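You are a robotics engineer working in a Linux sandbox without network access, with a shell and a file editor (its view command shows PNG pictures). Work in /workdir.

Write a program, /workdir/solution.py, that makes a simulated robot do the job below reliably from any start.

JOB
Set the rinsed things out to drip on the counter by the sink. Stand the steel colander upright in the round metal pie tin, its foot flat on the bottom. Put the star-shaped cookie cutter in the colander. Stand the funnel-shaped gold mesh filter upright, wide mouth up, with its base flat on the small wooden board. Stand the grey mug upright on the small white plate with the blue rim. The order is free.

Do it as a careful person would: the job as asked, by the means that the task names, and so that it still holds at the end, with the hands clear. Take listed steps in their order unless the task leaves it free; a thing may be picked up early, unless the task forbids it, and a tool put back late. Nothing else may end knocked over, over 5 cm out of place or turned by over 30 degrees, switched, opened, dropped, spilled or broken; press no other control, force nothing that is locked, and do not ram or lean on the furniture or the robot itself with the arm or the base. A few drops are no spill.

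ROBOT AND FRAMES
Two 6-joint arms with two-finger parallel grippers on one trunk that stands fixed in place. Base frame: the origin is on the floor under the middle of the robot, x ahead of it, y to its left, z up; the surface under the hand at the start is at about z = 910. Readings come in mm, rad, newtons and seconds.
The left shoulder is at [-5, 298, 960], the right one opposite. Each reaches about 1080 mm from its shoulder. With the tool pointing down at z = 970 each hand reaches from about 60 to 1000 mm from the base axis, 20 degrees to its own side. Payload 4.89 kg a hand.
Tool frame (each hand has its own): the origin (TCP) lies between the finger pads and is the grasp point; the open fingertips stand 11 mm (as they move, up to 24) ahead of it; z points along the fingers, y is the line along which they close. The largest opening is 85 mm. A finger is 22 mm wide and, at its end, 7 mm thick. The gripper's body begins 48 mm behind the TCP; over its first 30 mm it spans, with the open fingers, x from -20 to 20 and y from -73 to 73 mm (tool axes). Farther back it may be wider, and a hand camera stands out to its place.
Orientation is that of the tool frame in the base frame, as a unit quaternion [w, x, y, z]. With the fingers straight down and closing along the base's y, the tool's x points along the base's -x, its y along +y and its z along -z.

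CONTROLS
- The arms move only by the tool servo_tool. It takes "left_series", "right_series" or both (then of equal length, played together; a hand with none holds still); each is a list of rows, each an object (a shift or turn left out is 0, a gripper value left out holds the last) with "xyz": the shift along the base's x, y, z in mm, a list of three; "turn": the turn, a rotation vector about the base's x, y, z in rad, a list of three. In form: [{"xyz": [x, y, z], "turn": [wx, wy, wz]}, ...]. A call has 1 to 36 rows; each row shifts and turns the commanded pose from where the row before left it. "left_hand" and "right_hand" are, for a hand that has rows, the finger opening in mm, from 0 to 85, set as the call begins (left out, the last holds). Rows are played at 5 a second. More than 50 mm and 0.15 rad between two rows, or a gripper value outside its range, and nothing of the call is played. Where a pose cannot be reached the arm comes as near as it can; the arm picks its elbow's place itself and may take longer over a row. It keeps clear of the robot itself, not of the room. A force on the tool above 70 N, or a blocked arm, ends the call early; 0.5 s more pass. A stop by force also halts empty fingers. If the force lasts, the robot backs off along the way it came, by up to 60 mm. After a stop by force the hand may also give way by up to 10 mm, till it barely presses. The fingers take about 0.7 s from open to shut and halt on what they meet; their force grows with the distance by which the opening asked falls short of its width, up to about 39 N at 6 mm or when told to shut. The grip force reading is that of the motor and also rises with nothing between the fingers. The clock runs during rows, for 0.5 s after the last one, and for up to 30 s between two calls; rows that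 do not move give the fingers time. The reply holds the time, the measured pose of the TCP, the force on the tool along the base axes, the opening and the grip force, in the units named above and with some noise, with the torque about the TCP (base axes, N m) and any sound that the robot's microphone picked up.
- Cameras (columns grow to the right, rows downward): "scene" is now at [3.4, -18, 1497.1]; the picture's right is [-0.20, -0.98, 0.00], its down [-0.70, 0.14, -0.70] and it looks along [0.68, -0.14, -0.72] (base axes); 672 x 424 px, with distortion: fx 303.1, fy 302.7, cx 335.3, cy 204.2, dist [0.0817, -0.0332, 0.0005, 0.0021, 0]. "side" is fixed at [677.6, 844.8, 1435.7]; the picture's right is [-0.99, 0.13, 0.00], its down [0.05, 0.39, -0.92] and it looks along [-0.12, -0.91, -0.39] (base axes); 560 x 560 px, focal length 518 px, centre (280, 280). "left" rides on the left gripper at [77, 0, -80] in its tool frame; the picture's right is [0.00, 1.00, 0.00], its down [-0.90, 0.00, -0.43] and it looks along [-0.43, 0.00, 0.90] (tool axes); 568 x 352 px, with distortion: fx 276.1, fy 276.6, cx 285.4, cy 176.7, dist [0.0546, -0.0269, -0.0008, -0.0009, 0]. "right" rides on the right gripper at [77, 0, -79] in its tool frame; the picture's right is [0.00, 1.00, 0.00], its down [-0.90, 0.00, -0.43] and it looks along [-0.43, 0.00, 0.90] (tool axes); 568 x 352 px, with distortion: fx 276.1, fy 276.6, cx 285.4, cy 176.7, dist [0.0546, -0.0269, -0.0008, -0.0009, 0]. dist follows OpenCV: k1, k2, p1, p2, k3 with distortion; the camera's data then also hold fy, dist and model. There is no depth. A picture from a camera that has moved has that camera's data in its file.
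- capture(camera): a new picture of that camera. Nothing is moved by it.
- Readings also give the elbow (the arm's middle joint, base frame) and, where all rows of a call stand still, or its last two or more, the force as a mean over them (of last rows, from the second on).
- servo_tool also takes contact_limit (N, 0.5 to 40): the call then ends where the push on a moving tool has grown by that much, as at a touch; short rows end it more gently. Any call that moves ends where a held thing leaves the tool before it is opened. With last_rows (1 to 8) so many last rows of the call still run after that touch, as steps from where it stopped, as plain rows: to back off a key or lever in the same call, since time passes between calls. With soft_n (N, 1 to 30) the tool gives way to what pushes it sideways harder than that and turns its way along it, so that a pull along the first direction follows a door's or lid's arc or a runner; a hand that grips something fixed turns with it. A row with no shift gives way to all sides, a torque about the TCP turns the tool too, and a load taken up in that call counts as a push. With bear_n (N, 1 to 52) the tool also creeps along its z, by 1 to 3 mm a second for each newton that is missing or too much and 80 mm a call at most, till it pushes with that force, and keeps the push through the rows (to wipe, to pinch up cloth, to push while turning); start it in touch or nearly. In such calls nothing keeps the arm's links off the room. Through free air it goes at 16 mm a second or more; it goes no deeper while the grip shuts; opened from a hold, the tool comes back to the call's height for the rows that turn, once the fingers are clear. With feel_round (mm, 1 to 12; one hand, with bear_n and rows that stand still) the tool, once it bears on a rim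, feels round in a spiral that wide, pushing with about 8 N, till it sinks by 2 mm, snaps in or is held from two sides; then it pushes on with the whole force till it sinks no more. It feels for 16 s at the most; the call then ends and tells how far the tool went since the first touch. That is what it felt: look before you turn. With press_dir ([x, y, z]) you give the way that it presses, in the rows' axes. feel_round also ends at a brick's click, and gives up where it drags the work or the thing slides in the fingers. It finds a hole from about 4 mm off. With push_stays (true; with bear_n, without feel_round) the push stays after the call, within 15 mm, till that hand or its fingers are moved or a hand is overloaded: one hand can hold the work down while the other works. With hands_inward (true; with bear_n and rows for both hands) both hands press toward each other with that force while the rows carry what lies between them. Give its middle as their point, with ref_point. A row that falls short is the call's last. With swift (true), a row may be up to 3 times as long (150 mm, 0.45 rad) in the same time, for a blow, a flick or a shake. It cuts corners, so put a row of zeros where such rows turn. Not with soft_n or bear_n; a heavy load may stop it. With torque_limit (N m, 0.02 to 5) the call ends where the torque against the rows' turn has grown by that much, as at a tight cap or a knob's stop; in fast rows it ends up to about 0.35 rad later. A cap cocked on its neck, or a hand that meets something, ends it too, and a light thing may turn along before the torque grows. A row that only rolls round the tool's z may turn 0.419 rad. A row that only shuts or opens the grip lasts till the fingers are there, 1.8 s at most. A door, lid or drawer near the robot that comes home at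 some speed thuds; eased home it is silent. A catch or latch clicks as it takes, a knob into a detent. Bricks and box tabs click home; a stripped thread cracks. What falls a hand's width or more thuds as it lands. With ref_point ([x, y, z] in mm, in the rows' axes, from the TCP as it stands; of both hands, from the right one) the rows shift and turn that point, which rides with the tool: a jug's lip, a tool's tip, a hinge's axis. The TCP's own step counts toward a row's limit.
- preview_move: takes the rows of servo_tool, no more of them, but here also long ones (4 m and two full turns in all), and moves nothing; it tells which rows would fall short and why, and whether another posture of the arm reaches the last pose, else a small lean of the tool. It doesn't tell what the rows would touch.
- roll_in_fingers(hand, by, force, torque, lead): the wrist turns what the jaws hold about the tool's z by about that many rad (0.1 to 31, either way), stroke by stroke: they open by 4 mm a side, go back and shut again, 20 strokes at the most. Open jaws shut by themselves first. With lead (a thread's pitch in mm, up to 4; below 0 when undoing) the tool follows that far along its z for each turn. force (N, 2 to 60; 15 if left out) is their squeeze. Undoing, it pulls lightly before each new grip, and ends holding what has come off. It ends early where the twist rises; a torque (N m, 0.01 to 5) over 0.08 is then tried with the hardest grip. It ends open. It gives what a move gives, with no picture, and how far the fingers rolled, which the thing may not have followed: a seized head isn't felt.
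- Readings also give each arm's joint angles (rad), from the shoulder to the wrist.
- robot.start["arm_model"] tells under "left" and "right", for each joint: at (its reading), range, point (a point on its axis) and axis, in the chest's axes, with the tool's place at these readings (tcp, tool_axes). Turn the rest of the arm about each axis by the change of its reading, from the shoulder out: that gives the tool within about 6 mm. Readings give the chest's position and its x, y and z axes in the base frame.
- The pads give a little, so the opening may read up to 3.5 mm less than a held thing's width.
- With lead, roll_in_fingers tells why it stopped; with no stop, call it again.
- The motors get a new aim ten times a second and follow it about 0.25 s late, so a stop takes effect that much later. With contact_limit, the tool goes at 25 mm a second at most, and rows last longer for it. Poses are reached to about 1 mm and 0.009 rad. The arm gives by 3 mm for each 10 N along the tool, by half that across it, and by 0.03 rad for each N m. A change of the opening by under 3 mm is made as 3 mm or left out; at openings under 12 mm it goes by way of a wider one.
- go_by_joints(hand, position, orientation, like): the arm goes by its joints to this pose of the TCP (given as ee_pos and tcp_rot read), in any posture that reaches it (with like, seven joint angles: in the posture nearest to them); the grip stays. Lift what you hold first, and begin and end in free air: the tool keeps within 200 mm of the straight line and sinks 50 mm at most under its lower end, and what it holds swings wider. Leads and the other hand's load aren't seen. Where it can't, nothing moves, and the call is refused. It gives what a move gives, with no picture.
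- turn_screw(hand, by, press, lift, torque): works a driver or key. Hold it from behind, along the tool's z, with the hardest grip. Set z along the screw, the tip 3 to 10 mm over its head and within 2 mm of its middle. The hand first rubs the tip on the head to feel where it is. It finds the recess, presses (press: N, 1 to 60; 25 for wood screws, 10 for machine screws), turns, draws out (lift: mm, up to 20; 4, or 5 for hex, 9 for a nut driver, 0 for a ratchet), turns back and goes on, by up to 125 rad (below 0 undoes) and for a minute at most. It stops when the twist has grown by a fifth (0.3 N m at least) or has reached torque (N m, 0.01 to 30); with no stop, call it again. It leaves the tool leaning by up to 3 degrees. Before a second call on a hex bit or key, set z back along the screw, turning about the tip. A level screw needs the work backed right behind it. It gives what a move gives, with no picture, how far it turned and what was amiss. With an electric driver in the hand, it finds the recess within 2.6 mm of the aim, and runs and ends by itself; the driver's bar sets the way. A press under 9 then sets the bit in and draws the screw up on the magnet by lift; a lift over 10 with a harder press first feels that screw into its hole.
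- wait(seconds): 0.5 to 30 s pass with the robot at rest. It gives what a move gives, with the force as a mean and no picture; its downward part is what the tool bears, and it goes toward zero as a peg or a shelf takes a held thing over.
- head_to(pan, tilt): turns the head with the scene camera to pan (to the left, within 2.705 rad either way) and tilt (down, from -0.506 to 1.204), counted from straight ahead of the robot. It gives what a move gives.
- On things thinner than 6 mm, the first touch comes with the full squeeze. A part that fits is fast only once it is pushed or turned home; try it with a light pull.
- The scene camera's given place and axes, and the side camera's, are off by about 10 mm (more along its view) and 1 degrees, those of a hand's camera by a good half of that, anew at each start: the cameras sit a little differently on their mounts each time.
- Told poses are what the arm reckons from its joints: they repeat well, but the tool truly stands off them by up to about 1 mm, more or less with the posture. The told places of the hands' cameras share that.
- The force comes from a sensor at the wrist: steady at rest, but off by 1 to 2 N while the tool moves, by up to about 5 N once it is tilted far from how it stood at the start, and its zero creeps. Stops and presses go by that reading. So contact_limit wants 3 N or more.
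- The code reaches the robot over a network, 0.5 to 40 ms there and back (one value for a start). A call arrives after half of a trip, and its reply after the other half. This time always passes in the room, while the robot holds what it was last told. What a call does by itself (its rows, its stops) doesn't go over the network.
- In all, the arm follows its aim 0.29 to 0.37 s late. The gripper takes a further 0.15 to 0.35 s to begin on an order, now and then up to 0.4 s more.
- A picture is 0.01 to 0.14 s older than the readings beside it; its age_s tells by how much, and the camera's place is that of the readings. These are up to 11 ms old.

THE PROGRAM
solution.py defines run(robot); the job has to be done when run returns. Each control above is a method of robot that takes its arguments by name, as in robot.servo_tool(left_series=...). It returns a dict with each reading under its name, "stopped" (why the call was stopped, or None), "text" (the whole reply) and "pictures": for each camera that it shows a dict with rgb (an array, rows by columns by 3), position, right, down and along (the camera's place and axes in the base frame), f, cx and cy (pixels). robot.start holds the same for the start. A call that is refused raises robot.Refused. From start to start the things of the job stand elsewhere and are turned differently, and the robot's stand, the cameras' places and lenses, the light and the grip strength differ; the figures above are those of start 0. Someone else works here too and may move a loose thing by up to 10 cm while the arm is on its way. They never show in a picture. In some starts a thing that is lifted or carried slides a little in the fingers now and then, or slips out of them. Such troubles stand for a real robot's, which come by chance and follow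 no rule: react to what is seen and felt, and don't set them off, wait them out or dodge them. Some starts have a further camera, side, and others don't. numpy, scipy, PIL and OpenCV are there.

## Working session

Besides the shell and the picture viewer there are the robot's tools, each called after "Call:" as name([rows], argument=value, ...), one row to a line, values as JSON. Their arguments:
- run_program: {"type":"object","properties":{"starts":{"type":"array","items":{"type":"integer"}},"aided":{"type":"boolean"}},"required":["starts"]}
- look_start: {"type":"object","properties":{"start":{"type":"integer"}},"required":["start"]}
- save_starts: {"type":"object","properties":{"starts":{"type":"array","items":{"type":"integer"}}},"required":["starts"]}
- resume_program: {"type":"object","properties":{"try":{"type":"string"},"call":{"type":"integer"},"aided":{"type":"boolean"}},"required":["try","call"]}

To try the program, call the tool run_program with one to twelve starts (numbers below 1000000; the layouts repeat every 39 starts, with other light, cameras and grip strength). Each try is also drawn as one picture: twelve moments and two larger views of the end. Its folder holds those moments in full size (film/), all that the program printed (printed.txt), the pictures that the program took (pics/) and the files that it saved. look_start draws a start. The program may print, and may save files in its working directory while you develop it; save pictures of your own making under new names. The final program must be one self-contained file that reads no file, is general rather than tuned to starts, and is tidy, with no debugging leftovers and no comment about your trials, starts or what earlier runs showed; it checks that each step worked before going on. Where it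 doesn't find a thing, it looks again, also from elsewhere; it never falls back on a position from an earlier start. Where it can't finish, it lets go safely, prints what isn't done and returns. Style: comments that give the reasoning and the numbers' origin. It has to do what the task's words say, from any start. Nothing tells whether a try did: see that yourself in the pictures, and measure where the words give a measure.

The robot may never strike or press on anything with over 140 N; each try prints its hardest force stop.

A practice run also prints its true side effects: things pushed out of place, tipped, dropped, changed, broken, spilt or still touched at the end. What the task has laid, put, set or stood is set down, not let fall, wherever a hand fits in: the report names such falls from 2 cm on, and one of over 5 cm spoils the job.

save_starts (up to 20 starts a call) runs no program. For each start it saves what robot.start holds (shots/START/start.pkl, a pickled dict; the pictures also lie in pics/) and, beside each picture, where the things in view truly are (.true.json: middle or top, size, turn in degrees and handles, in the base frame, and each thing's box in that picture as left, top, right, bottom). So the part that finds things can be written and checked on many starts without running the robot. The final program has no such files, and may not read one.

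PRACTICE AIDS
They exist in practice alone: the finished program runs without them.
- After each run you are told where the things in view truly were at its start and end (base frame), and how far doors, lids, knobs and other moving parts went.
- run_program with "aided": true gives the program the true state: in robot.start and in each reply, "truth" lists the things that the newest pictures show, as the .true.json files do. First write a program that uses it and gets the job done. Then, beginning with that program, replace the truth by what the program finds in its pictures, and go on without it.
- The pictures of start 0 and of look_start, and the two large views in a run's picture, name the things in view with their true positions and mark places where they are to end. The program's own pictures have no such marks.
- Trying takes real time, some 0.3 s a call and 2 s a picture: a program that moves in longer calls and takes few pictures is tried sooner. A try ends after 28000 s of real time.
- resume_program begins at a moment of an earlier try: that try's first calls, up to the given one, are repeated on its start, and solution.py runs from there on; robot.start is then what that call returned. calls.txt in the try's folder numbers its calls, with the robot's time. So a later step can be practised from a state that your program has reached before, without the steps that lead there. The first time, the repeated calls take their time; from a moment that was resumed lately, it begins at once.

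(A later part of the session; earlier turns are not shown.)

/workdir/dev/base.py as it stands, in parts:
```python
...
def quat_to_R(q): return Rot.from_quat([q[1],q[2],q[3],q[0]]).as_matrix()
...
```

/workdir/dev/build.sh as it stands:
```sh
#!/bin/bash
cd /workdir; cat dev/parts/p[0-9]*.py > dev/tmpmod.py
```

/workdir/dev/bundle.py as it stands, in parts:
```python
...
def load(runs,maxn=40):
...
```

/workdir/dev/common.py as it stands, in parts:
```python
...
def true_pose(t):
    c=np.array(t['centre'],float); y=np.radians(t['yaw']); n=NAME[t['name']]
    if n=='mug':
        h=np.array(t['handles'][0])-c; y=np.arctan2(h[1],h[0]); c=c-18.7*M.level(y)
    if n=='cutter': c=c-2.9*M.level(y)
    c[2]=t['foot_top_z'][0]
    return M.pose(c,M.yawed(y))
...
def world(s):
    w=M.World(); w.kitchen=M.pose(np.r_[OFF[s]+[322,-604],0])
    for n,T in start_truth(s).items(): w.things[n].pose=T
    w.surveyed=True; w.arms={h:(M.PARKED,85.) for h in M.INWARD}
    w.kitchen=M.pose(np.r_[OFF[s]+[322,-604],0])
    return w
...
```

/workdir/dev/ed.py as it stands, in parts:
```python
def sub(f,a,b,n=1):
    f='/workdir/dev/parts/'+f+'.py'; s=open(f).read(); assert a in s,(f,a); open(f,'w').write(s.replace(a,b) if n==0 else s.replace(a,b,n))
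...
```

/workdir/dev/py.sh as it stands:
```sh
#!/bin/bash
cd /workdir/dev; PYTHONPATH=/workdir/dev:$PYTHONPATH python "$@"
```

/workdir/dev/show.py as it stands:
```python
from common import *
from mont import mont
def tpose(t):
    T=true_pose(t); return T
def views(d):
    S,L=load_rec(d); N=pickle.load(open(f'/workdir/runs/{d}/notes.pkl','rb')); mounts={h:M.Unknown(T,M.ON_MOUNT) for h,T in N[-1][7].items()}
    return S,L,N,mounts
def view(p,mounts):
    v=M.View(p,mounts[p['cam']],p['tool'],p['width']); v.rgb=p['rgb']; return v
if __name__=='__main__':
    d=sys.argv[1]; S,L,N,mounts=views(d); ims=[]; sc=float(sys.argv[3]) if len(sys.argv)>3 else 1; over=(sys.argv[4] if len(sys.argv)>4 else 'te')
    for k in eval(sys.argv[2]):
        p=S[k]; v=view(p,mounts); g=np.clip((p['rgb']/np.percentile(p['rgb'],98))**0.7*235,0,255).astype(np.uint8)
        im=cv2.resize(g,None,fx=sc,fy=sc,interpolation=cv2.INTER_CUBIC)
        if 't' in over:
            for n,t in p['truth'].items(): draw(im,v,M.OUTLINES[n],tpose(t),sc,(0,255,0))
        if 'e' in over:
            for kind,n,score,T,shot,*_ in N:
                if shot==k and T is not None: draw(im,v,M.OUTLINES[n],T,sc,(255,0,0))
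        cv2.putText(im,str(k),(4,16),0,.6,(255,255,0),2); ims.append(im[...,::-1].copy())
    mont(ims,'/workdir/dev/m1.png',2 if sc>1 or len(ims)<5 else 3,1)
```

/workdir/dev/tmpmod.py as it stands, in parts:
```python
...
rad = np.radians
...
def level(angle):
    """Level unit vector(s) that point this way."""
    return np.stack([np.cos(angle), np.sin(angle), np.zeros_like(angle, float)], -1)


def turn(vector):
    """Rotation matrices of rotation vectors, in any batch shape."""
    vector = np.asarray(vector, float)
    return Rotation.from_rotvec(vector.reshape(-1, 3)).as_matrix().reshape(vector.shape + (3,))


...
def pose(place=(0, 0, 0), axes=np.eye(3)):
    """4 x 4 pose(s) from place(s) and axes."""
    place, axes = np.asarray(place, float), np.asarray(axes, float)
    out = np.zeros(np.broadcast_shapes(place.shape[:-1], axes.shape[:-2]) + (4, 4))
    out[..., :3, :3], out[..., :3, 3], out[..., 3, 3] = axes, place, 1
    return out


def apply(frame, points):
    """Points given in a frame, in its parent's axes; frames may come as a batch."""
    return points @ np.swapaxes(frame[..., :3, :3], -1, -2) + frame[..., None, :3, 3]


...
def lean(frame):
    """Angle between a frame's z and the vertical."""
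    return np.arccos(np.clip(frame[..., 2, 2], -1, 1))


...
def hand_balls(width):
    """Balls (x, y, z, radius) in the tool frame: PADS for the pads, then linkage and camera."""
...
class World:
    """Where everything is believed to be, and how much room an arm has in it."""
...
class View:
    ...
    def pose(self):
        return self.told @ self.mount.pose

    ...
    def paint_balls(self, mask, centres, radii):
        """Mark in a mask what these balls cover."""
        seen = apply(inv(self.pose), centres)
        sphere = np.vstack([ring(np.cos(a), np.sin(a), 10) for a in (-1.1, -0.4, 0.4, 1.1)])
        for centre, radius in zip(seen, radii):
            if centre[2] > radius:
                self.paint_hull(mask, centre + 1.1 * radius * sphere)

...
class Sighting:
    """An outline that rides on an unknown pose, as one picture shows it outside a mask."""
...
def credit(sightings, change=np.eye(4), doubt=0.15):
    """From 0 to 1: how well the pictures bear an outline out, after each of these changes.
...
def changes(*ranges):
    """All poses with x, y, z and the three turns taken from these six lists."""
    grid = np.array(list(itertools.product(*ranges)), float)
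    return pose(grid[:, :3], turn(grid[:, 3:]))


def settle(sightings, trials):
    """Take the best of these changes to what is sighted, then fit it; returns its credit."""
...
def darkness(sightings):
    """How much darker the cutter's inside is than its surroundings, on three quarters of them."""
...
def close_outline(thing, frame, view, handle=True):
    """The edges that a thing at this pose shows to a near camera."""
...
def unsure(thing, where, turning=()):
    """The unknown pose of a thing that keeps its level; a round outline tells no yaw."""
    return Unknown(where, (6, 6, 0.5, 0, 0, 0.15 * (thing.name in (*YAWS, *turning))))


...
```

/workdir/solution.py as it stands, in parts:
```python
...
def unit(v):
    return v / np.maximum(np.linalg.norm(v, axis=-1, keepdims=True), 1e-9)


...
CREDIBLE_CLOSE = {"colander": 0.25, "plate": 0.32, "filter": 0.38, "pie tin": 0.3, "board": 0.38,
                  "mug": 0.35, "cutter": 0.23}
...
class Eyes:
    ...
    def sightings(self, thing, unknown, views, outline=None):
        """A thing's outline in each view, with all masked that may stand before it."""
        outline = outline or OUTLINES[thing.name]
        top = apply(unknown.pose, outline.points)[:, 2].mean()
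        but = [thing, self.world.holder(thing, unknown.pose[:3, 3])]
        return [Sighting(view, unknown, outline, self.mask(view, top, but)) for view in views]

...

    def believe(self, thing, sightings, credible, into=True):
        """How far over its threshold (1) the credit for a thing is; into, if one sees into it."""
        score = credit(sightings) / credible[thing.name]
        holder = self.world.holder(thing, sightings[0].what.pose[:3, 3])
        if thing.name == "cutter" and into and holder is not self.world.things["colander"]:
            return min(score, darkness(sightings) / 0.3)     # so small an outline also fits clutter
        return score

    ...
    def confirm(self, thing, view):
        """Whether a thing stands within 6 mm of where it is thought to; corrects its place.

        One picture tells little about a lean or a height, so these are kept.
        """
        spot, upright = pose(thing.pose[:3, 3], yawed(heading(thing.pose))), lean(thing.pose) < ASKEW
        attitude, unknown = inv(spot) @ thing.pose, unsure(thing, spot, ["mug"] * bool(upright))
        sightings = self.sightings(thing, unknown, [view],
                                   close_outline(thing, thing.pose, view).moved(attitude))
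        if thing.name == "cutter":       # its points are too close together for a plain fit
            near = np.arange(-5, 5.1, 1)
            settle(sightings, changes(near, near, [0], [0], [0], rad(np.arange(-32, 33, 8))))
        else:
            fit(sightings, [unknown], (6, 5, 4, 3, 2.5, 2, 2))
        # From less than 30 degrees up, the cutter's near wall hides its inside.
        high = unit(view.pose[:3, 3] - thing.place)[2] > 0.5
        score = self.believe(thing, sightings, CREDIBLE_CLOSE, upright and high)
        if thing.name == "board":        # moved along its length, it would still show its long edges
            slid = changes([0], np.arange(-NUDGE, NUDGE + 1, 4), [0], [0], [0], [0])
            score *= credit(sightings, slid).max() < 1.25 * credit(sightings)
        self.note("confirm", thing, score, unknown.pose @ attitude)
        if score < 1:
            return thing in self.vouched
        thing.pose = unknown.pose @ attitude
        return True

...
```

```bash
cd /workdir/dev; cat > /tmp/a.py <<'E'
from common import *
d='025_start22'
S,L=pickle.load(open(f'/workdir/runs/{d}/rec.pkl','rb')); last=None
for i,(n,a,o) in enumerate(L):
    t={x['name']:x for x in (o.get('truth') or [])}
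    f=[np.linalg.norm(o.get(h+'_contact_force',[0,0,0])).round(1) for h in('left','right')]
    pt=[v['centre'] for k,v in t.items() if 'pie' in k]
    print(i+1,n,round(o['t'],1) if 't' in o else None,np.round(o.get('right_ee_pos',[0]*3)),f,pt,o.get('stopped'))
E
./py.sh /tmp/a.py | head -70
```

```text
1 capture None [0 0 0] [np.float64(0.0), np.float64(0.0)] [[448.0, -435.0, 927.0]] None
2 capture None [0 0 0] [np.float64(0.0), np.float64(0.0)] [[448.0, -435.0, 927.0]] None
3 capture None [0 0 0] [np.float64(0.0), np.float64(0.0)] [[448.0, -435.0, 927.0]] None
4 servo_tool 5.7 [ 305. -344. 1119.] [np.float64(0.2), np.float64(1.0)] [[448.0, -435.0, 927.0]] None
5 servo_tool 10.8 [ 305. -344. 1119.] [np.float64(1.1), np.float64(0.6)] [[448.0, -435.0, 927.0]] None
6 servo_tool 12.7 [ 305. -344. 1119.] [np.float64(0.5), np.float64(1.0)] [[448.0, -435.0, 927.0]] None
7 capture None [0 0 0] [np.float64(0.0), np.float64(0.0)] [[448.0, -435.0, 927.0]] None
8 servo_tool 15.2 [ 305. -344. 1119.] [np.float64(1.1), np.float64(1.1)] [[448.0, -435.0, 927.0]] None
9 capture None [0 0 0] [np.float64(0.0), np.float64(0.0)] [[448.0, -435.0, 927.0]] None
10 servo_tool 16.9 [ 305. -344. 1119.] [np.float64(0.8), np.float64(1.1)] [[448.0, -435.0, 927.0]] None
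11 servo_tool 19.4 [ 305. -344. 1119.] [np.float64(1.7), np.float64(0.2)] [[448.0, -435.0, 927.0]] None
12 servo_tool 21.3 [ 305. -344. 1119.] [np.float64(1.2), np.float64(0.2)] [[448.0, -435.0, 927.0]] None
13 capture None [0 0 0] [np.float64(0.0), np.float64(0.0)] [[448.0, -435.0, 927.0]] None
14 servo_tool 24.9 [ 305. -344. 1119.] [np.float64(1.3), np.float64(0.5)] [[448.0, -435.0, 927.0]] None
15 servo_tool 30.0 [ 462. -413. 1142.] [np.float64(1.1), np.float64(0.9)] [[448.0, -435.0, 927.0]] None
16 capture None [0 0 0] [np.float64(0.0), np.float64(0.0)] [[448.0, -435.0, 927.0]] None
17 servo_tool 32.4 [ 642. -474. 1097.] [np.float64(1.1), np.float64(1.8)] [[448.0, -435.0, 927.0]] None
18 capture None [0 0 0] [np.float64(0.0), np.float64(0.0)] [[448.0, -435.0, 927.0]] None
19 servo_tool 47.8 [ 595. -457. 1012.] [np.float64(1.2), np.float64(1.0)] [[478.0, -493.0, 927.0]] None
20 servo_tool 51.7 [ 788. -474.  988.] [np.float64(0.7), np.float64(0.4)] [[478.0, -493.0, 927.0]] None
21 servo_tool 54.5 [ 825. -442.  974.] [np.float64(0.6), np.float64(1.0)] [[478.0, -493.0, 927.0]] None
22 capture None [0 0 0] [np.float64(0.0), np.float64(0.0)] [[478.0, -493.0, 927.0]] None
23 servo_tool 57.6 [ 824. -476.  936.] [np.float64(0.8), np.float64(0.9)] [[478.0, -493.0, 927.0]] None
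24 capture None [0 0 0] [np.float64(0.0), np.float64(0.0)] [[478.0, -493.0, 927.0]] None
25 servo_tool 59.8 [ 824. -475.  936.] [np.float64(0.6), np.float64(3.3)] [[478.0, -493.0, 927.0]] None
26 capture None [0 0 0] [np.float64(0.0), np.float64(0.0)] [[478.0, -493.0, 927.0]] None
27 servo_tool 61.7 [ 825. -475.  965.] [np.float64(0.8), np.float64(1.2)] [[478.0, -493.0, 927.0]] None
28 capture None [0 0 0] [np.float64(0.0), np.float64(0.0)] [[478.0, -493.0, 927.0]] None
29 servo_tool 64.0 [ 834. -583.  965.] [np.float64(0.5), np.float64(1.3)] [[478.0, -493.0, 927.0]] None
30 capture None [0 0 0] [np.float64(0.0), np.float64(0.0)] [[478.0, -493.0, 927.0]] None
31 servo_tool 65.4 [ 836. -582.  965.] [np.float64(0.8), np.float64(1.4)] [[478.0, -493.0, 927.0]] None
32 servo_tool 66.8 [ 834. -582.  953.] [np.float64(0.7), np.float64(0.9)] [[478.0, -493.0, 927.0]] None
33 servo_tool 70.7 [ 834. -582.  936.] [np.float64(0.7), np.float64(1.3)] [[478.0, -493.0, 927.0]] stopped in row 17 (right hand): the force on the tool changed by as much as was asked; the commanded pose now lies on the row's line, as far along as the tool got
34 capture None [0 0 0] [np.float64(0.0), np.float64(0.0)] [[478.0, -493.0, 927.0]] None
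35 servo_tool 72.0 [ 834. -582.  937.] [np.float64(0.5), np.float64(1.1)] [[478.0, -493.0, 927.0]] None
36 servo_tool 74.9 [ 827. -552.  975.] [np.float64(0.6), np.float64(1.0)] [[478.0, -493.0, 927.0]] None
37 capture None [0 0 0] [np.float64(0.0), np.float64(0.0)] [[478.0, -493.0, 927.0]] None
38 servo_tool 77.7 [ 640. -371. 1008.] [np.float64(1.0), np.float64(0.9)] [[478.0, -493.0, 927.0]] None
39 servo_tool 79.2 [ 618. -381. 1047.] [np.float64(0.7), np.float64(0.9)] [[478.0, -493.0, 927.0]] None
40 servo_tool 82.6 [ 305. -344. 1119.] [np.float64(1.0), np.float64(0.9)] [[478.0, -493.0, 927.0]] None
41 servo_tool 88.0 [ 718. -531. 1075.] [np.float64(1.1), np.float64(1.3)] [[478.0, -493.0, 927.0]] None
42 capture None [0 0 0] [np.float64(0.0), np.float64(0.0)] [[478.0, -493.0, 927.0]] None
43 servo_tool 92.7 [ 736. -525. 1129.] [np.float64(0.8), np.float64(3.1)] [[478.0, -493.0, 927.0]] None
44 servo_tool 97.9 [ 789. -545. 1051.] [np.float64(1.0), np.float64(1.4)] [[478.0, -493.0, 927.0]] None
45 servo_tool 103.2 [ 760. -539. 1025.] [np.float64(1.0), np.float64(0.4)] [[478.0, -493.0, 927.0]] None
46 servo_tool 104.9 [ 828. -549.  975.] [np.float64(0.9), np.float64(0.8)] [[478.0, -493.0, 927.0]] None
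47 capture None [0 0 0] [np.float64(0.0), np.float64(0.0)] [[478.0, -493.0, 927.0]] None
48 servo_tool 107.9 [ 835. -582.  936.] [np.float64(0.7), np.float64(1.4)] [[478.0, -493.0, 927.0]] None
49 capture None [0 0 0] [np.float64(0.0), np.float64(0.0)] [[478.0, -493.0, 927.0]] None
50 servo_tool 110.1 [ 835. -582.  936.] [np.float64(0.9), np.float64(1.4)] [[478.0, -493.0, 927.0]] None
51 capture None [0 0 0] [np.float64(0.0), np.float64(0.0)] [[478.0, -493.0, 927.0]] None
52 servo_tool 112.0 [ 835. -582.  964.] [np.float64(1.2), np.float64(1.1)] [[478.0, -493.0, 927.0]] None
53 capture None [0 0 0] [np.float64(0.0), np.float64(0.0)] [[478.0, -493.0, 927.0]] None
54 servo_tool 114.4 [ 835. -481.  965.] [np.float64(0.5), np.float64(0.8)] [[478.0, -493.0, 927.0]] None
55 capture None [0 0 0] [np.float64(0.0), np.float64(0.0)] [[478.0, -493.0, 927.0]] None
56 servo_tool 115.7 [ 835. -481.  965.] [np.float64(1.1), np.float64(0.8)] [[478.0, -493.0, 927.0]] None
57 servo_tool 117.2 [ 834. -481.  951.] [np.float64(1.1), np.float64(0.7)] [[478.0, -493.0, 927.0]] None
58 servo_tool 120.8 [ 835. -481.  936.] [np.float64(1.0), np.float64(1.9)] [[478.0, -493.0, 927.0]] stopped in row 16 (right hand): the force on the tool changed by as much as was asked; the commanded pose now lies on the row's line, as far along as the tool got
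59 capture None [0 0 0] [np.float64(0.0), np.float64(0.0)] [[478.0, -493.0, 927.0]] None
60 servo_tool 122.3 [ 835. -481.  936.] [np.float64(0.9), np.float64(1.2)] [[478.0, -493.0, 927.0]] None
61 servo_tool 125.3 [ 826. -450.  974.] [np.float64(0.9), np.float64(0.7)] [[478.0, -493.0, 927.0]] None
62 capture None [0 0 0] [np.float64(0.0), np.float64(0.0)] [[478.0, -493.0, 927.0]] None
63 servo_tool 127.3 [ 829. -458.  980.] [np.float64(0.9), np.float64(0.8)] [[478.0, -493.0, 927.0]] None
64 capture None [0 0 0] [np.float64(0.0), np.float64(0.0)] [[478.0, -493.0, 927.0]] None
65 servo_tool 130.3 [ 835. -481.  936.] [np.float64(0.9), np.float64(0.9)] [[478.0, -493.0, 927.0]] None
66 capture None [0 0 0] [np.float64(0.0), np.float64(0.0)] [[478.0, -493.0, 927.0]] None
67 servo_tool 132.5 [ 835. -481.  936.] [np.float64(0.5), np.float64(0.5)] [[478.0, -493.0, 927.0]] None
68 capture None [0 0 0] [np.float64(0.0), np.float64(0.0)] [[478.0, -493.0, 927.0]] None
69 servo_tool 134.4 [ 835. -481.  965.] [np.float64(0.5), np.float64(0.5)] [[478.0, -493.0, 927.0]] None
70 capture None [0 0 0] [np.float64(0.0), np.float64(0.0)] [[478.0, -493.0, 927.0]] NoneException ignored on flushing sys.stdout:
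BrokenPipeError: [Errno 32] Broken pipe
```

```bash
cd /workdir/dev; cat > /tmp/a.py <<'E'
from common import *
d='025_start22'
S,L=pickle.load(open(f'/workdir/runs/{d}/rec.pkl','rb'))
o=L[16][2]; T=M.pose(o['right_ee_pos'],quat_to_R(o['right_tcp_rot'])); low=[]
for r in L[18][1]['right_series']:
    T=M.pose(T[:3,3]+r['xyz'],M.turn(np.array(r['turn']))@T[:3,:3]); b=M.hand_balls(85.); low.append((M.apply(T,b[:,:3])[:,2]-b[:,3]).min())
print('lowest point of hand in call 19',min(low))
for k in (17,18): print([(x['centre'],x['yaw'],x['foot_top_z']) for x in L[k][2]['truth'] if 'pie' in x['name']])
E
./py.sh /tmp/a.py
cat > /tmp/b.py <<'E'
from show import *
import glob
rng=np.random.default_rng(0); rows=[]
for dd in sorted(glob.glob('/workdir/runs/02[0245]_*/notes.pkl'))+sorted(glob.glob('/workdir/runs/01[78]_*/notes.pkl')):
    d=dd.split('/')[-2]
    try: S,L,N,mounts=views(d)
    except Exception as e: print(d,e); continue
    w=M.World(); c=w.things['cutter']
    for kind,n,score,T,shot,*_ in N:
        if kind!='confirm' or n!='cutter' or T[2,3]>915 or M.lean(T)>0.03: continue
        p=S[shot]
        if 'cutter' not in p['truth'] or 'tool' not in p: continue
        v=view(p,mounts); b=M.hand_balls(v.width); b=b[b[:,0]<40]; v.paint_balls(v.blocked,M.apply(v.tool,b[:,:3]),b[:,3]); v.blocked=cv2.dilate(v.blocked,np.ones((5,5)))
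        TT=true_pose(p['truth']['cutter'])
        def ev(T0):
            u=M.unsure(c,T0); s=[M.Sighting(v,u,M.close_outline(c,T0,v),v.blocked)]; near=np.arange(-5,5.1,1)
            M.settle(s,M.changes(near,near,[0],[0],[0],M.rad(np.arange(-32,33,8)))); return M.credit(s)/0.23,M.darkness(s)/0.3,u.pose
        e=v.pose[:3,3]-T[:3,3]; dist=np.linalg.norm(e); el=np.degrees(np.arcsin(e[2]/dist))
        if np.linalg.norm((TT-T)[:2,3])<8:
            a,b_,_=ev(T); rows.append((1,dist,el,a,b_,0,d,shot))
        for k in range(4):
            off=rng.uniform(18,75); T0=M.pose(TT[:3,3]+off*M.level(rng.uniform(0,6.3)),T[:3,:3]); a,b_,P=ev(T0)
            rows.append((0,dist,el,a,b_,np.linalg.norm((P-TT)[:2,3]),d,shot))
pickle.dump(rows,open('/tmp/rows.pkl','wb'))
R=np.array([r[:6] for r in rows])
for lo,hi in((0,135),(135,175),(175,400)):
    for tr in(1,0):
        m=(R[:,0]==tr)&(R[:,1]>=lo)&(R[:,1]<hi)
        if m.sum(): print(lo,hi,tr,m.sum(),'credit',np.percentile(R[m,3],[0,2,10,50,90,98,100]).round(2).tolist(),'pass credit',(R[m,3]>=1).sum(),'pass both',((R[m,3]>=1)&(R[m,4]>=1)).sum())
E
time ./py.sh /tmp/b.py
```

```text
lowest point of hand in call 19 973.5348199062785
[([448.0, -435.0, 927.0], 121.0, [910.0, 944.0])]
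[([478.0, -493.0, 927.0], 123.0, [910.0, 944.0])]
0 135 1 47 credit [0.8, 0.8, 1.58, 2.24, 2.71, 2.8, 2.81] pass credit 45 pass both 38
0 135 0 192 credit [0.0, 0.08, 0.18, 0.46, 0.74, 0.91, 1.27] pass credit 3 pass both 0
135 175 1 86 credit [0.59, 1.04, 1.55, 2.1, 2.51, 2.65, 2.69] pass credit 84 pass both 82
135 175 0 352 credit [0.03, 0.06, 0.11, 0.39, 0.64, 0.8, 1.01] pass credit 1 pass both 0
175 400 1 63 credit [0.88, 0.97, 1.27, 1.86, 2.3, 2.58, 2.64] pass credit 61 pass both 61
175 400 0 260 credit [0.02, 0.04, 0.12, 0.36, 0.61, 0.88, 1.33] pass credit 4 pass both 0
real	0m48.104s
user	0m47.162s
sys	0m1.853s
```

```bash
cd /workdir/dev; cat > /tmp/e.py <<'E'
from ed import *
sub('p7_eyes', '''    def believe(self, thing, sightings, credible, into=True):
        """How far over its threshold (1) the credit for a thing is; into, if one sees into it."""
        score = credit(sightings) / credible[thing.name]
        holder = self.world.holder(thing, sightings[0].what.pose[:3, 3])
        if thing.name == "cutter" and into and holder is not self.world.things["colander"]:
''','''    def believe(self, thing, sightings, credible, beyond_doubt=np.inf):
        """How far over its threshold (1) the credit for a thing is."""
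        score = credit(sightings) / credible[thing.name]
        in_bowl = self.world.holder(thing, sightings[0].what.pose[:3, 3]) is self.world.things["colander"]
        if thing.name == "cutter" and score < beyond_doubt and not in_bowl:
''')
sub('p7_eyes','''        # From less than 30 degrees up, the cutter's near wall hides its inside.
        high = unit(view.pose[:3, 3] - thing.place)[2] > 0.5
        score = self.believe(thing, sightings, CREDIBLE_CLOSE, upright and high)
''','''        # From less than 30 degrees up, the cutter's near wall hides its dark inside.  Nor is
        # that needed where the outline fits half as well again as it has to: no clutter does.
        into = upright and unit(view.pose[:3, 3] - thing.place)[2] > 0.5
        score = self.believe(thing, sightings, CREDIBLE_CLOSE, 1.5 if into else 0)
''')
E
cat ed.py; ./py.sh /tmp/e.py; cat final.sh mk.sh; bash final.sh; cd ..; grep -c "note\|pickle\|truth\|HARNESS" solution.py; wc -l solution.py; awk '{print length}' solution.py | sort -n | tail -5
```

```text
def sub(f,a,b,n=1):
    f='/workdir/dev/parts/'+f+'.py'; s=open(f).read(); assert a in s,(f,a); open(f,'w').write(s.replace(a,b) if n==0 else s.replace(a,b,n))
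def cut(f,a,b,new):
    f='/workdir/dev/parts/'+f+'.py'; s=open(f).read(); i=s.index(a); j=s.index(b,i+1) if b else len(s); open(f,'w').write(s[:i]+new+s[j:])
#!/bin/bash
# the parts without the recorder's hooks
cd /workdir; bash dev/build.sh
python - <<'PY'
import re
s=open('/workdir/dev/tmpmod.py').read()
s=re.sub(r'^ *self\.(eyes\.)?note\(.*\n','',s,flags=re.M)
s=s.replace('\n    def note(self, *what):\n        pass\n','')
assert 'note' not in s
open('/workdir/solution.py','w').write(s.rstrip()+'\n')
PY
python -c "import solution"
#!/bin/bash
cd /workdir; bash dev/build.sh; cat dev/tmpmod.py dev/rec.py dev/x4.py > solution.py; python -c "import solution"
0
2293 solution.py
104
104
104
104
106
```

```bash
cd /workdir/dev; cat parts/p0_head.py parts/p1_arm.py parts/p6_rig.py
```

```text
"""Set the rinsed things out to drip.

The program finds the kitchen and the seven things by fitting their known
outlines to pictures, then moves four of them: it pinches each one, carries it
low and upright, sets it down by touch and looks at the result.

Units are mm, rad, N and s, in the robot's base frame unless a name says
otherwise.  The sizes of things and furniture were measured in pictures; where
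they stand is found anew in every run.
"""
import contextlib
import itertools
from dataclasses import dataclass, field, replace
from functools import cached_property

import cv2
import numpy as np
from scipy import ndimage
from scipy.sparse.csgraph import dijkstra
from scipy.spatial.distance import cdist
from scipy.spatial.transform import Rotation

UP = np.array([0.0, 0.0, 1.0])
rad = np.radians


class Trouble(Exception):
    """A step did not work out; the message says what was seen or felt."""


class NoRoom(Trouble):
    """No clear way was found, so nothing was moved."""


class Stuck(Trouble):
    """Trying again will not help till something else has changed."""


class Slipped(Trouble):
    """What was held has left the fingers."""


# ---------------------------------------------------------------- geometry

def unit(v):
    return v / np.maximum(np.linalg.norm(v, axis=-1, keepdims=True), 1e-9)


def dot(a, b):
    return (a * b).sum(-1)


def level(angle):
    """Level unit vector(s) that point this way."""
    return np.stack([np.cos(angle), np.sin(angle), np.zeros_like(angle, float)], -1)


def turn(vector):
    """Rotation matrices of rotation vectors, in any batch shape."""
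    vector = np.asarray(vector, float)
    return Rotation.from_rotvec(vector.reshape(-1, 3)).as_matrix().reshape(vector.shape + (3,))


def yawed(angle):
    return turn(np.multiply.outer(angle, UP))


def turn_between(start, end):
    return Rotation.from_matrix(end @ start.T).as_rotvec()


def pose(place=(0, 0, 0), axes=np.eye(3)):
    """4 x 4 pose(s) from place(s) and axes."""
    place, axes = np.asarray(place, float), np.asarray(axes, float)
    out = np.zeros(np.broadcast_shapes(place.shape[:-1], axes.shape[:-2]) + (4, 4))
    out[..., :3, :3], out[..., :3, 3], out[..., 3, 3] = axes, place, 1
    return out


def apply(frame, points):
    """Points given in a frame, in its parent's axes; frames may come as a batch."""
    return points @ np.swapaxes(frame[..., :3, :3], -1, -2) + frame[..., None, :3, 3]


def shifted(frame, by):
    return pose(frame[..., :3, 3] + by, frame[..., :3, :3])


def apart(a, b):
    """The distance and the angle between two poses."""
    return np.linalg.norm(a[:3, 3] - b[:3, 3]), np.linalg.norm(turn_between(a[:3, :3], b[:3, :3]))


def heading(frame):
    """How a frame is turned about the vertical, once it is righted the shortest way."""
    return np.arctan2(frame[1, 0] - frame[0, 1], frame[0, 0] + frame[1, 1])


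def lean(frame):
    """Angle between a frame's z and the vertical."""
    return np.arccos(np.clip(frame[..., 2, 2], -1, 1))


inv = np.linalg.inv


# ---------------------------------------------------------------- the arms
# Lengths are read off robot.start["arm_model"]: the first axis stands at
# (60, +-420), the shoulder at z = 960; upper arm 425, forearm 392, then the
# wrist's steps of 134 (inward), 100 and 242 (to the TCP).

INWARD = {"left": -1.0, "right": 1.0}
# The joints are kept off the ends of their ranges, and off the stretched elbow and
# the flat wrist, where small steps of the tool need large steps of the joints.
JOINT_USE = np.array([[-1.7, 1.7], [-1.0, 1.7], [0.35, 2.6],
                      [-0.9, 4.5], [0.45, 2.69], [-2.98, 2.98]])
# An idle arm waits folded before its own shoulder, fingers down, 200 mm over the counter.
PARKED = np.array([-0.25, -0.68, 2.07, 1.39, 1.571, 0.0])
FULL_OPEN = 85.0
PADS = 24                    # so many of a hand's balls, the first ones, cover its pads
# Those of the links' balls that cover the upper arm and the forearm, and how far
# the robot keeps its gripper from them.
OWN_ARM, OWN_GAP = np.r_[0:6, 18:31], np.repeat([50, 8], [6, 13])
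CAMERA_PLACE = np.array([77.0, 0.0, -80.0])
CAMERA_AXES = np.array([[0, -0.903, -0.43], [1, 0, 0], [0, -0.43, 0.903]])


def shoulder(hand):
    return np.array([60.0, -420.0 * INWARD[hand], 960.0])


def joints_for(hand, tool):
    """Joint angles for tool pose(s), elbow up; an elbow angle of 0 means out of reach."""
    side, x, y, z = INWARD[hand], tool[..., :3, 0], tool[..., :3, 1], tool[..., :3, 2]
    wrist = tool[..., :3, 3] - 242 * z - shoulder(hand)
    radius = np.maximum(np.hypot(wrist[..., 0], wrist[..., 1]), 134)
    pan = np.arctan2(wrist[..., 1], wrist[..., 0]) - side * np.arcsin(134 / radius)
    ahead, across = level(pan), level(pan + np.pi / 2)
    step = unit(np.cross(z, across))
    far, high = dot(wrist - 100 * step, ahead), (wrist - 100 * step)[..., 2]
    elbow = np.arccos(np.clip((far**2 + high**2 - 425**2 - 392**2) / (2 * 425 * 392), -1, 1))
    lift = np.arctan2(far, high) - np.arctan2(392 * np.sin(elbow), 425 + 392 * np.cos(elbow))
    pitch = lift + elbow - np.arctan2(-step[..., 2], dot(step, ahead))
    swing = np.arccos(np.clip(side * dot(z, across), -1, 1))
    roll = side * np.arctan2(dot(y, step), -dot(x, step))
    return np.stack([side * pan, lift, elbow, pitch, swing, roll], -1)


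def arm_at(hand, joints):
    """Tool pose(s) and the links, as (from, to, radius, number of balls), at these angles."""
    side = INWARD[hand]
    pan, lift, elbow, pitch, swing, roll = (joints[..., i, None] for i in range(6))
    ahead, inward = level(side * pan[..., 0]), side * level(side * pan[..., 0] + np.pi / 2)
    base = shoulder(hand) + 0 * ahead
    knee = base + 425 * (np.sin(lift) * ahead + np.cos(lift) * UP)
    cuff = knee + 392 * (np.sin(lift + elbow) * ahead + np.cos(lift + elbow) * UP)
    dip = lift + elbow - pitch
    step = np.cos(dip) * ahead - np.sin(dip) * UP
    z = np.cos(swing) * inward - np.sin(swing) * (np.sin(dip) * ahead + np.cos(dip) * UP)
    x = -np.cos(roll) * step + side * np.sin(roll) * np.cross(step, z)
    wrist = cuff + 134 * inward + 100 * step
    # Radii as seen in pictures of the arm, a little ample so that the balls
    # also cover the edges of the flat end caps.
    links = [(base + 138 * inward, knee + 138 * inward, 62, 6),
             (knee + 165 * inward, knee, 72, 3),
             (wrist - 128 * step, wrist - 50 * step, 54, 3),
             (wrist - 28 * z, wrist + 20 * z, 54, 2),
             (wrist + 55 * z, wrist + 140 * z, 44, 4),
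             (knee, cuff, 50, 9),
             (cuff - 15 * inward, cuff + 134 * inward, 54, 4)]
    return pose(wrist + 242 * z, np.stack([x, np.cross(z, x), z], -1)), links


def fingertip(width):
    """How far the fingertips stand ahead of the TCP: 11 mm open, 24 shut, on 57.5 mm links."""
    return np.sqrt(57.5**2 - (width / 2 - 5.7)**2) - 33.0


def hand_balls(width):
    """Balls (x, y, z, radius) in the tool frame: PADS for the pads, then linkage and camera."""
    tip, half, shut = fingertip(width), width / 2, 1 - width / FULL_OPEN
    balls = [(x, s * (half + 4), tip - back, 4.5)
             for s in (-1, 1) for x in (-7.5, 0, 7.5) for back in (3.5, 13, 23, 33)]
    for s, t in itertools.product((-1, 1), repeat=2):
        balls += [(5 * t, s * (half + 11), tip - 32, 7),
                  (14 * t, s * (half + 7.5), tip - 45, 6),
                  (6 * t, s * (half + 24), tip - 50, 10),
                  (9 * t, s * (half / 2 + 10), tip / 2 - 62, 13),
                  (4 * t, s * (half / 2 + 40), -63 + 17 * shut, 14),
                  (4 * t, s * (60 - 6 * shut), -86 + 20 * shut, 16)]
    balls += [(0, 0, -92, 40), (50, 0, -100, 16)]
    balls += [(x, y, z, 20) for x, z in ((74, -94), (92, -88)) for y in (-12, 12)]
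    return np.array(balls, float)


def arm_balls(hand, joints, width):
    """Tool pose(s), and centres and radii of balls that cover the hand and then the arm."""
    tool, links = arm_at(hand, joints)
    gripper = hand_balls(width)
    centres, radii = [apply(tool, gripper[:, :3])], [gripper[:, 3]]
    for start, end, radius, count in links:
        centres.append(np.linspace(start, end, count, axis=-2))
        radii.append(np.full(count, radius))
    return tool, np.concatenate(centres, -2), np.concatenate(radii)


# ---------------------------------------------------------------- moving

# Paces in mm and rad a row, of which there are five a second (the limit is 50 and 0.15).
BRISK, STEADY, SLOW, CREEP = (42.0, 0.13), (20.0, 0.08), (8.0, 0.04), (1.5, 0.02)
TOUCH = 4.0                  # N; the reading of a moving tool is off by up to 2


class Rig:
    """The robot, driven by the poses of its tools.  One arm is out at a time."""

    def __init__(self, robot, world):
        self.robot, self.world = robot, world
        self.read(robot.start)

    def read(self, reply):
        self.reply = reply
        self.world.arms = {hand: (joints_for(hand, self.tool(hand)), self.width(hand))
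                           for hand in INWARD}

    def tool(self, hand):
        axes = Rotation.from_quat(np.roll(self.reply[hand + "_tcp_rot"], -1)).as_matrix()
        return pose(self.reply[hand + "_ee_pos"], axes)

    def width(self, hand):
        return float(np.clip(self.reply[hand + "_width"], 0, FULL_OPEN))

    def picture(self, camera):
        return self.robot.capture(camera=camera)["pictures"][camera]

    def play(self, hand, tools, **options):
        """One row for each tool pose; returns why the call stopped early, or None."""
        rows = [{"xyz": (b[:3, 3] - a[:3, 3]).tolist(),
                 "turn": turn_between(a[:3, :3], b[:3, :3]).tolist()}
                for a, b in zip([self.tool(hand), *tools], tools)]
        try:
            self.read(self.robot.servo_tool(**{hand + "_series": rows}, **options))
        except self.robot.Refused as refusal:
            raise Trouble(f"the {hand} arm's move was refused: {refusal}") from refusal
        if "left the tool" in (self.reply["stopped"] or ""):
            raise Slipped(f"what the {hand} hand held has slipped out")
        return self.reply["stopped"]

    def open_to(self, hand, width):
        self.play(hand, [self.tool(hand)], **{hand + "_hand": float(width)})

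    def follow(self, hand, tool_at, pace, **options):
        """Go along tool_at(0 to 1), easing in and out; returns why it stopped early, or None."""
        probe = tool_at(np.linspace(0, 1, 13))
        # Also small corrections, which are not planned, must keep off the furniture.
        room = self.world.room(hand, joints_for(hand, probe), self.width(hand),
                               at=["worktop"], but=self.world.known())
        if room.min() < min(room[0], 2) - 2:
            raise NoRoom(f"the {hand} arm would come too near the furniture")
        need = max((np.array(apart(a, b)) / pace).max() for a, b in zip(probe, probe[1:]))
        count = int(np.ceil(12 * need)) + 2      # the eased ends, of 1/3 and 2/3 steps, lose two rows
        steps = np.minimum(np.minimum(np.arange(count) + 1, count - np.arange(count)), 3)
        tools = tool_at(np.cumsum(steps) / steps.sum())
        for part in np.array_split(tools, (count + 35) // 36):
            if self.play(hand, part, **options):
                return self.reply["stopped"]
            # A row out of reach is not reported as a stop.  The limits leave room for the
            # arm's give under a load.
            shift, twist = apart(self.tool(hand), part[-1])
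            if shift > 6 or twist > 0.05:
                raise Trouble(f"the {hand} hand fell {shift:.0f} mm and {twist:.2f} rad short")
        return None

    def glide(self, hand, goal, pace=SLOW, **options):
        """Go straight to a tool pose; returns why it stopped early, or None."""
        start = self.tool(hand)
        shift, twist = goal[:3, 3] - start[:3, 3], turn_between(start[:3, :3], goal[:3, :3])
        return self.follow(hand, lambda share: pose(start[:3, 3] + np.outer(share, shift),
                                                    turn(np.outer(share, twist)) @ start[:3, :3]),
                           pace, **options)

    def travel(self, hand, path, tool_of, pace, **options):
        """Go along the legs of a planned path."""
        for a, b in zip(path, path[1:]):
            stopped = self.follow(hand, lambda share: tool_of(a + np.outer(share, b - a)),
                                  pace, **options)
            if stopped:
                raise Trouble(f"the {hand} arm was stopped on its way: {stopped}")

    def swing(self, hand, goal, width):
        """Take an empty hand to these joint angles by a clear way."""
        start = self.world.arms[hand][0]
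        if np.abs((goal - start) * JOINT_MM).max() < 8 and abs(self.width(hand) - width) < 3:
            return
        path = plan_swing(self.world, hand, goal, width)
        self.travel(hand, path, lambda joints: arm_at(hand, joints)[0], BRISK,
                    **{hand + "_hand": float(width)})

    def park(self, hand):
        self.swing(hand, PARKED, self.width(hand))

    def go(self, hand, tool, width=FULL_OPEN):
        """Take an empty hand to a tool pose, once the other one is out of the way."""
        for other in INWARD.keys() - {hand}:
            self.park(other)
        self.swing(hand, joints_for(hand, tool), width)
```

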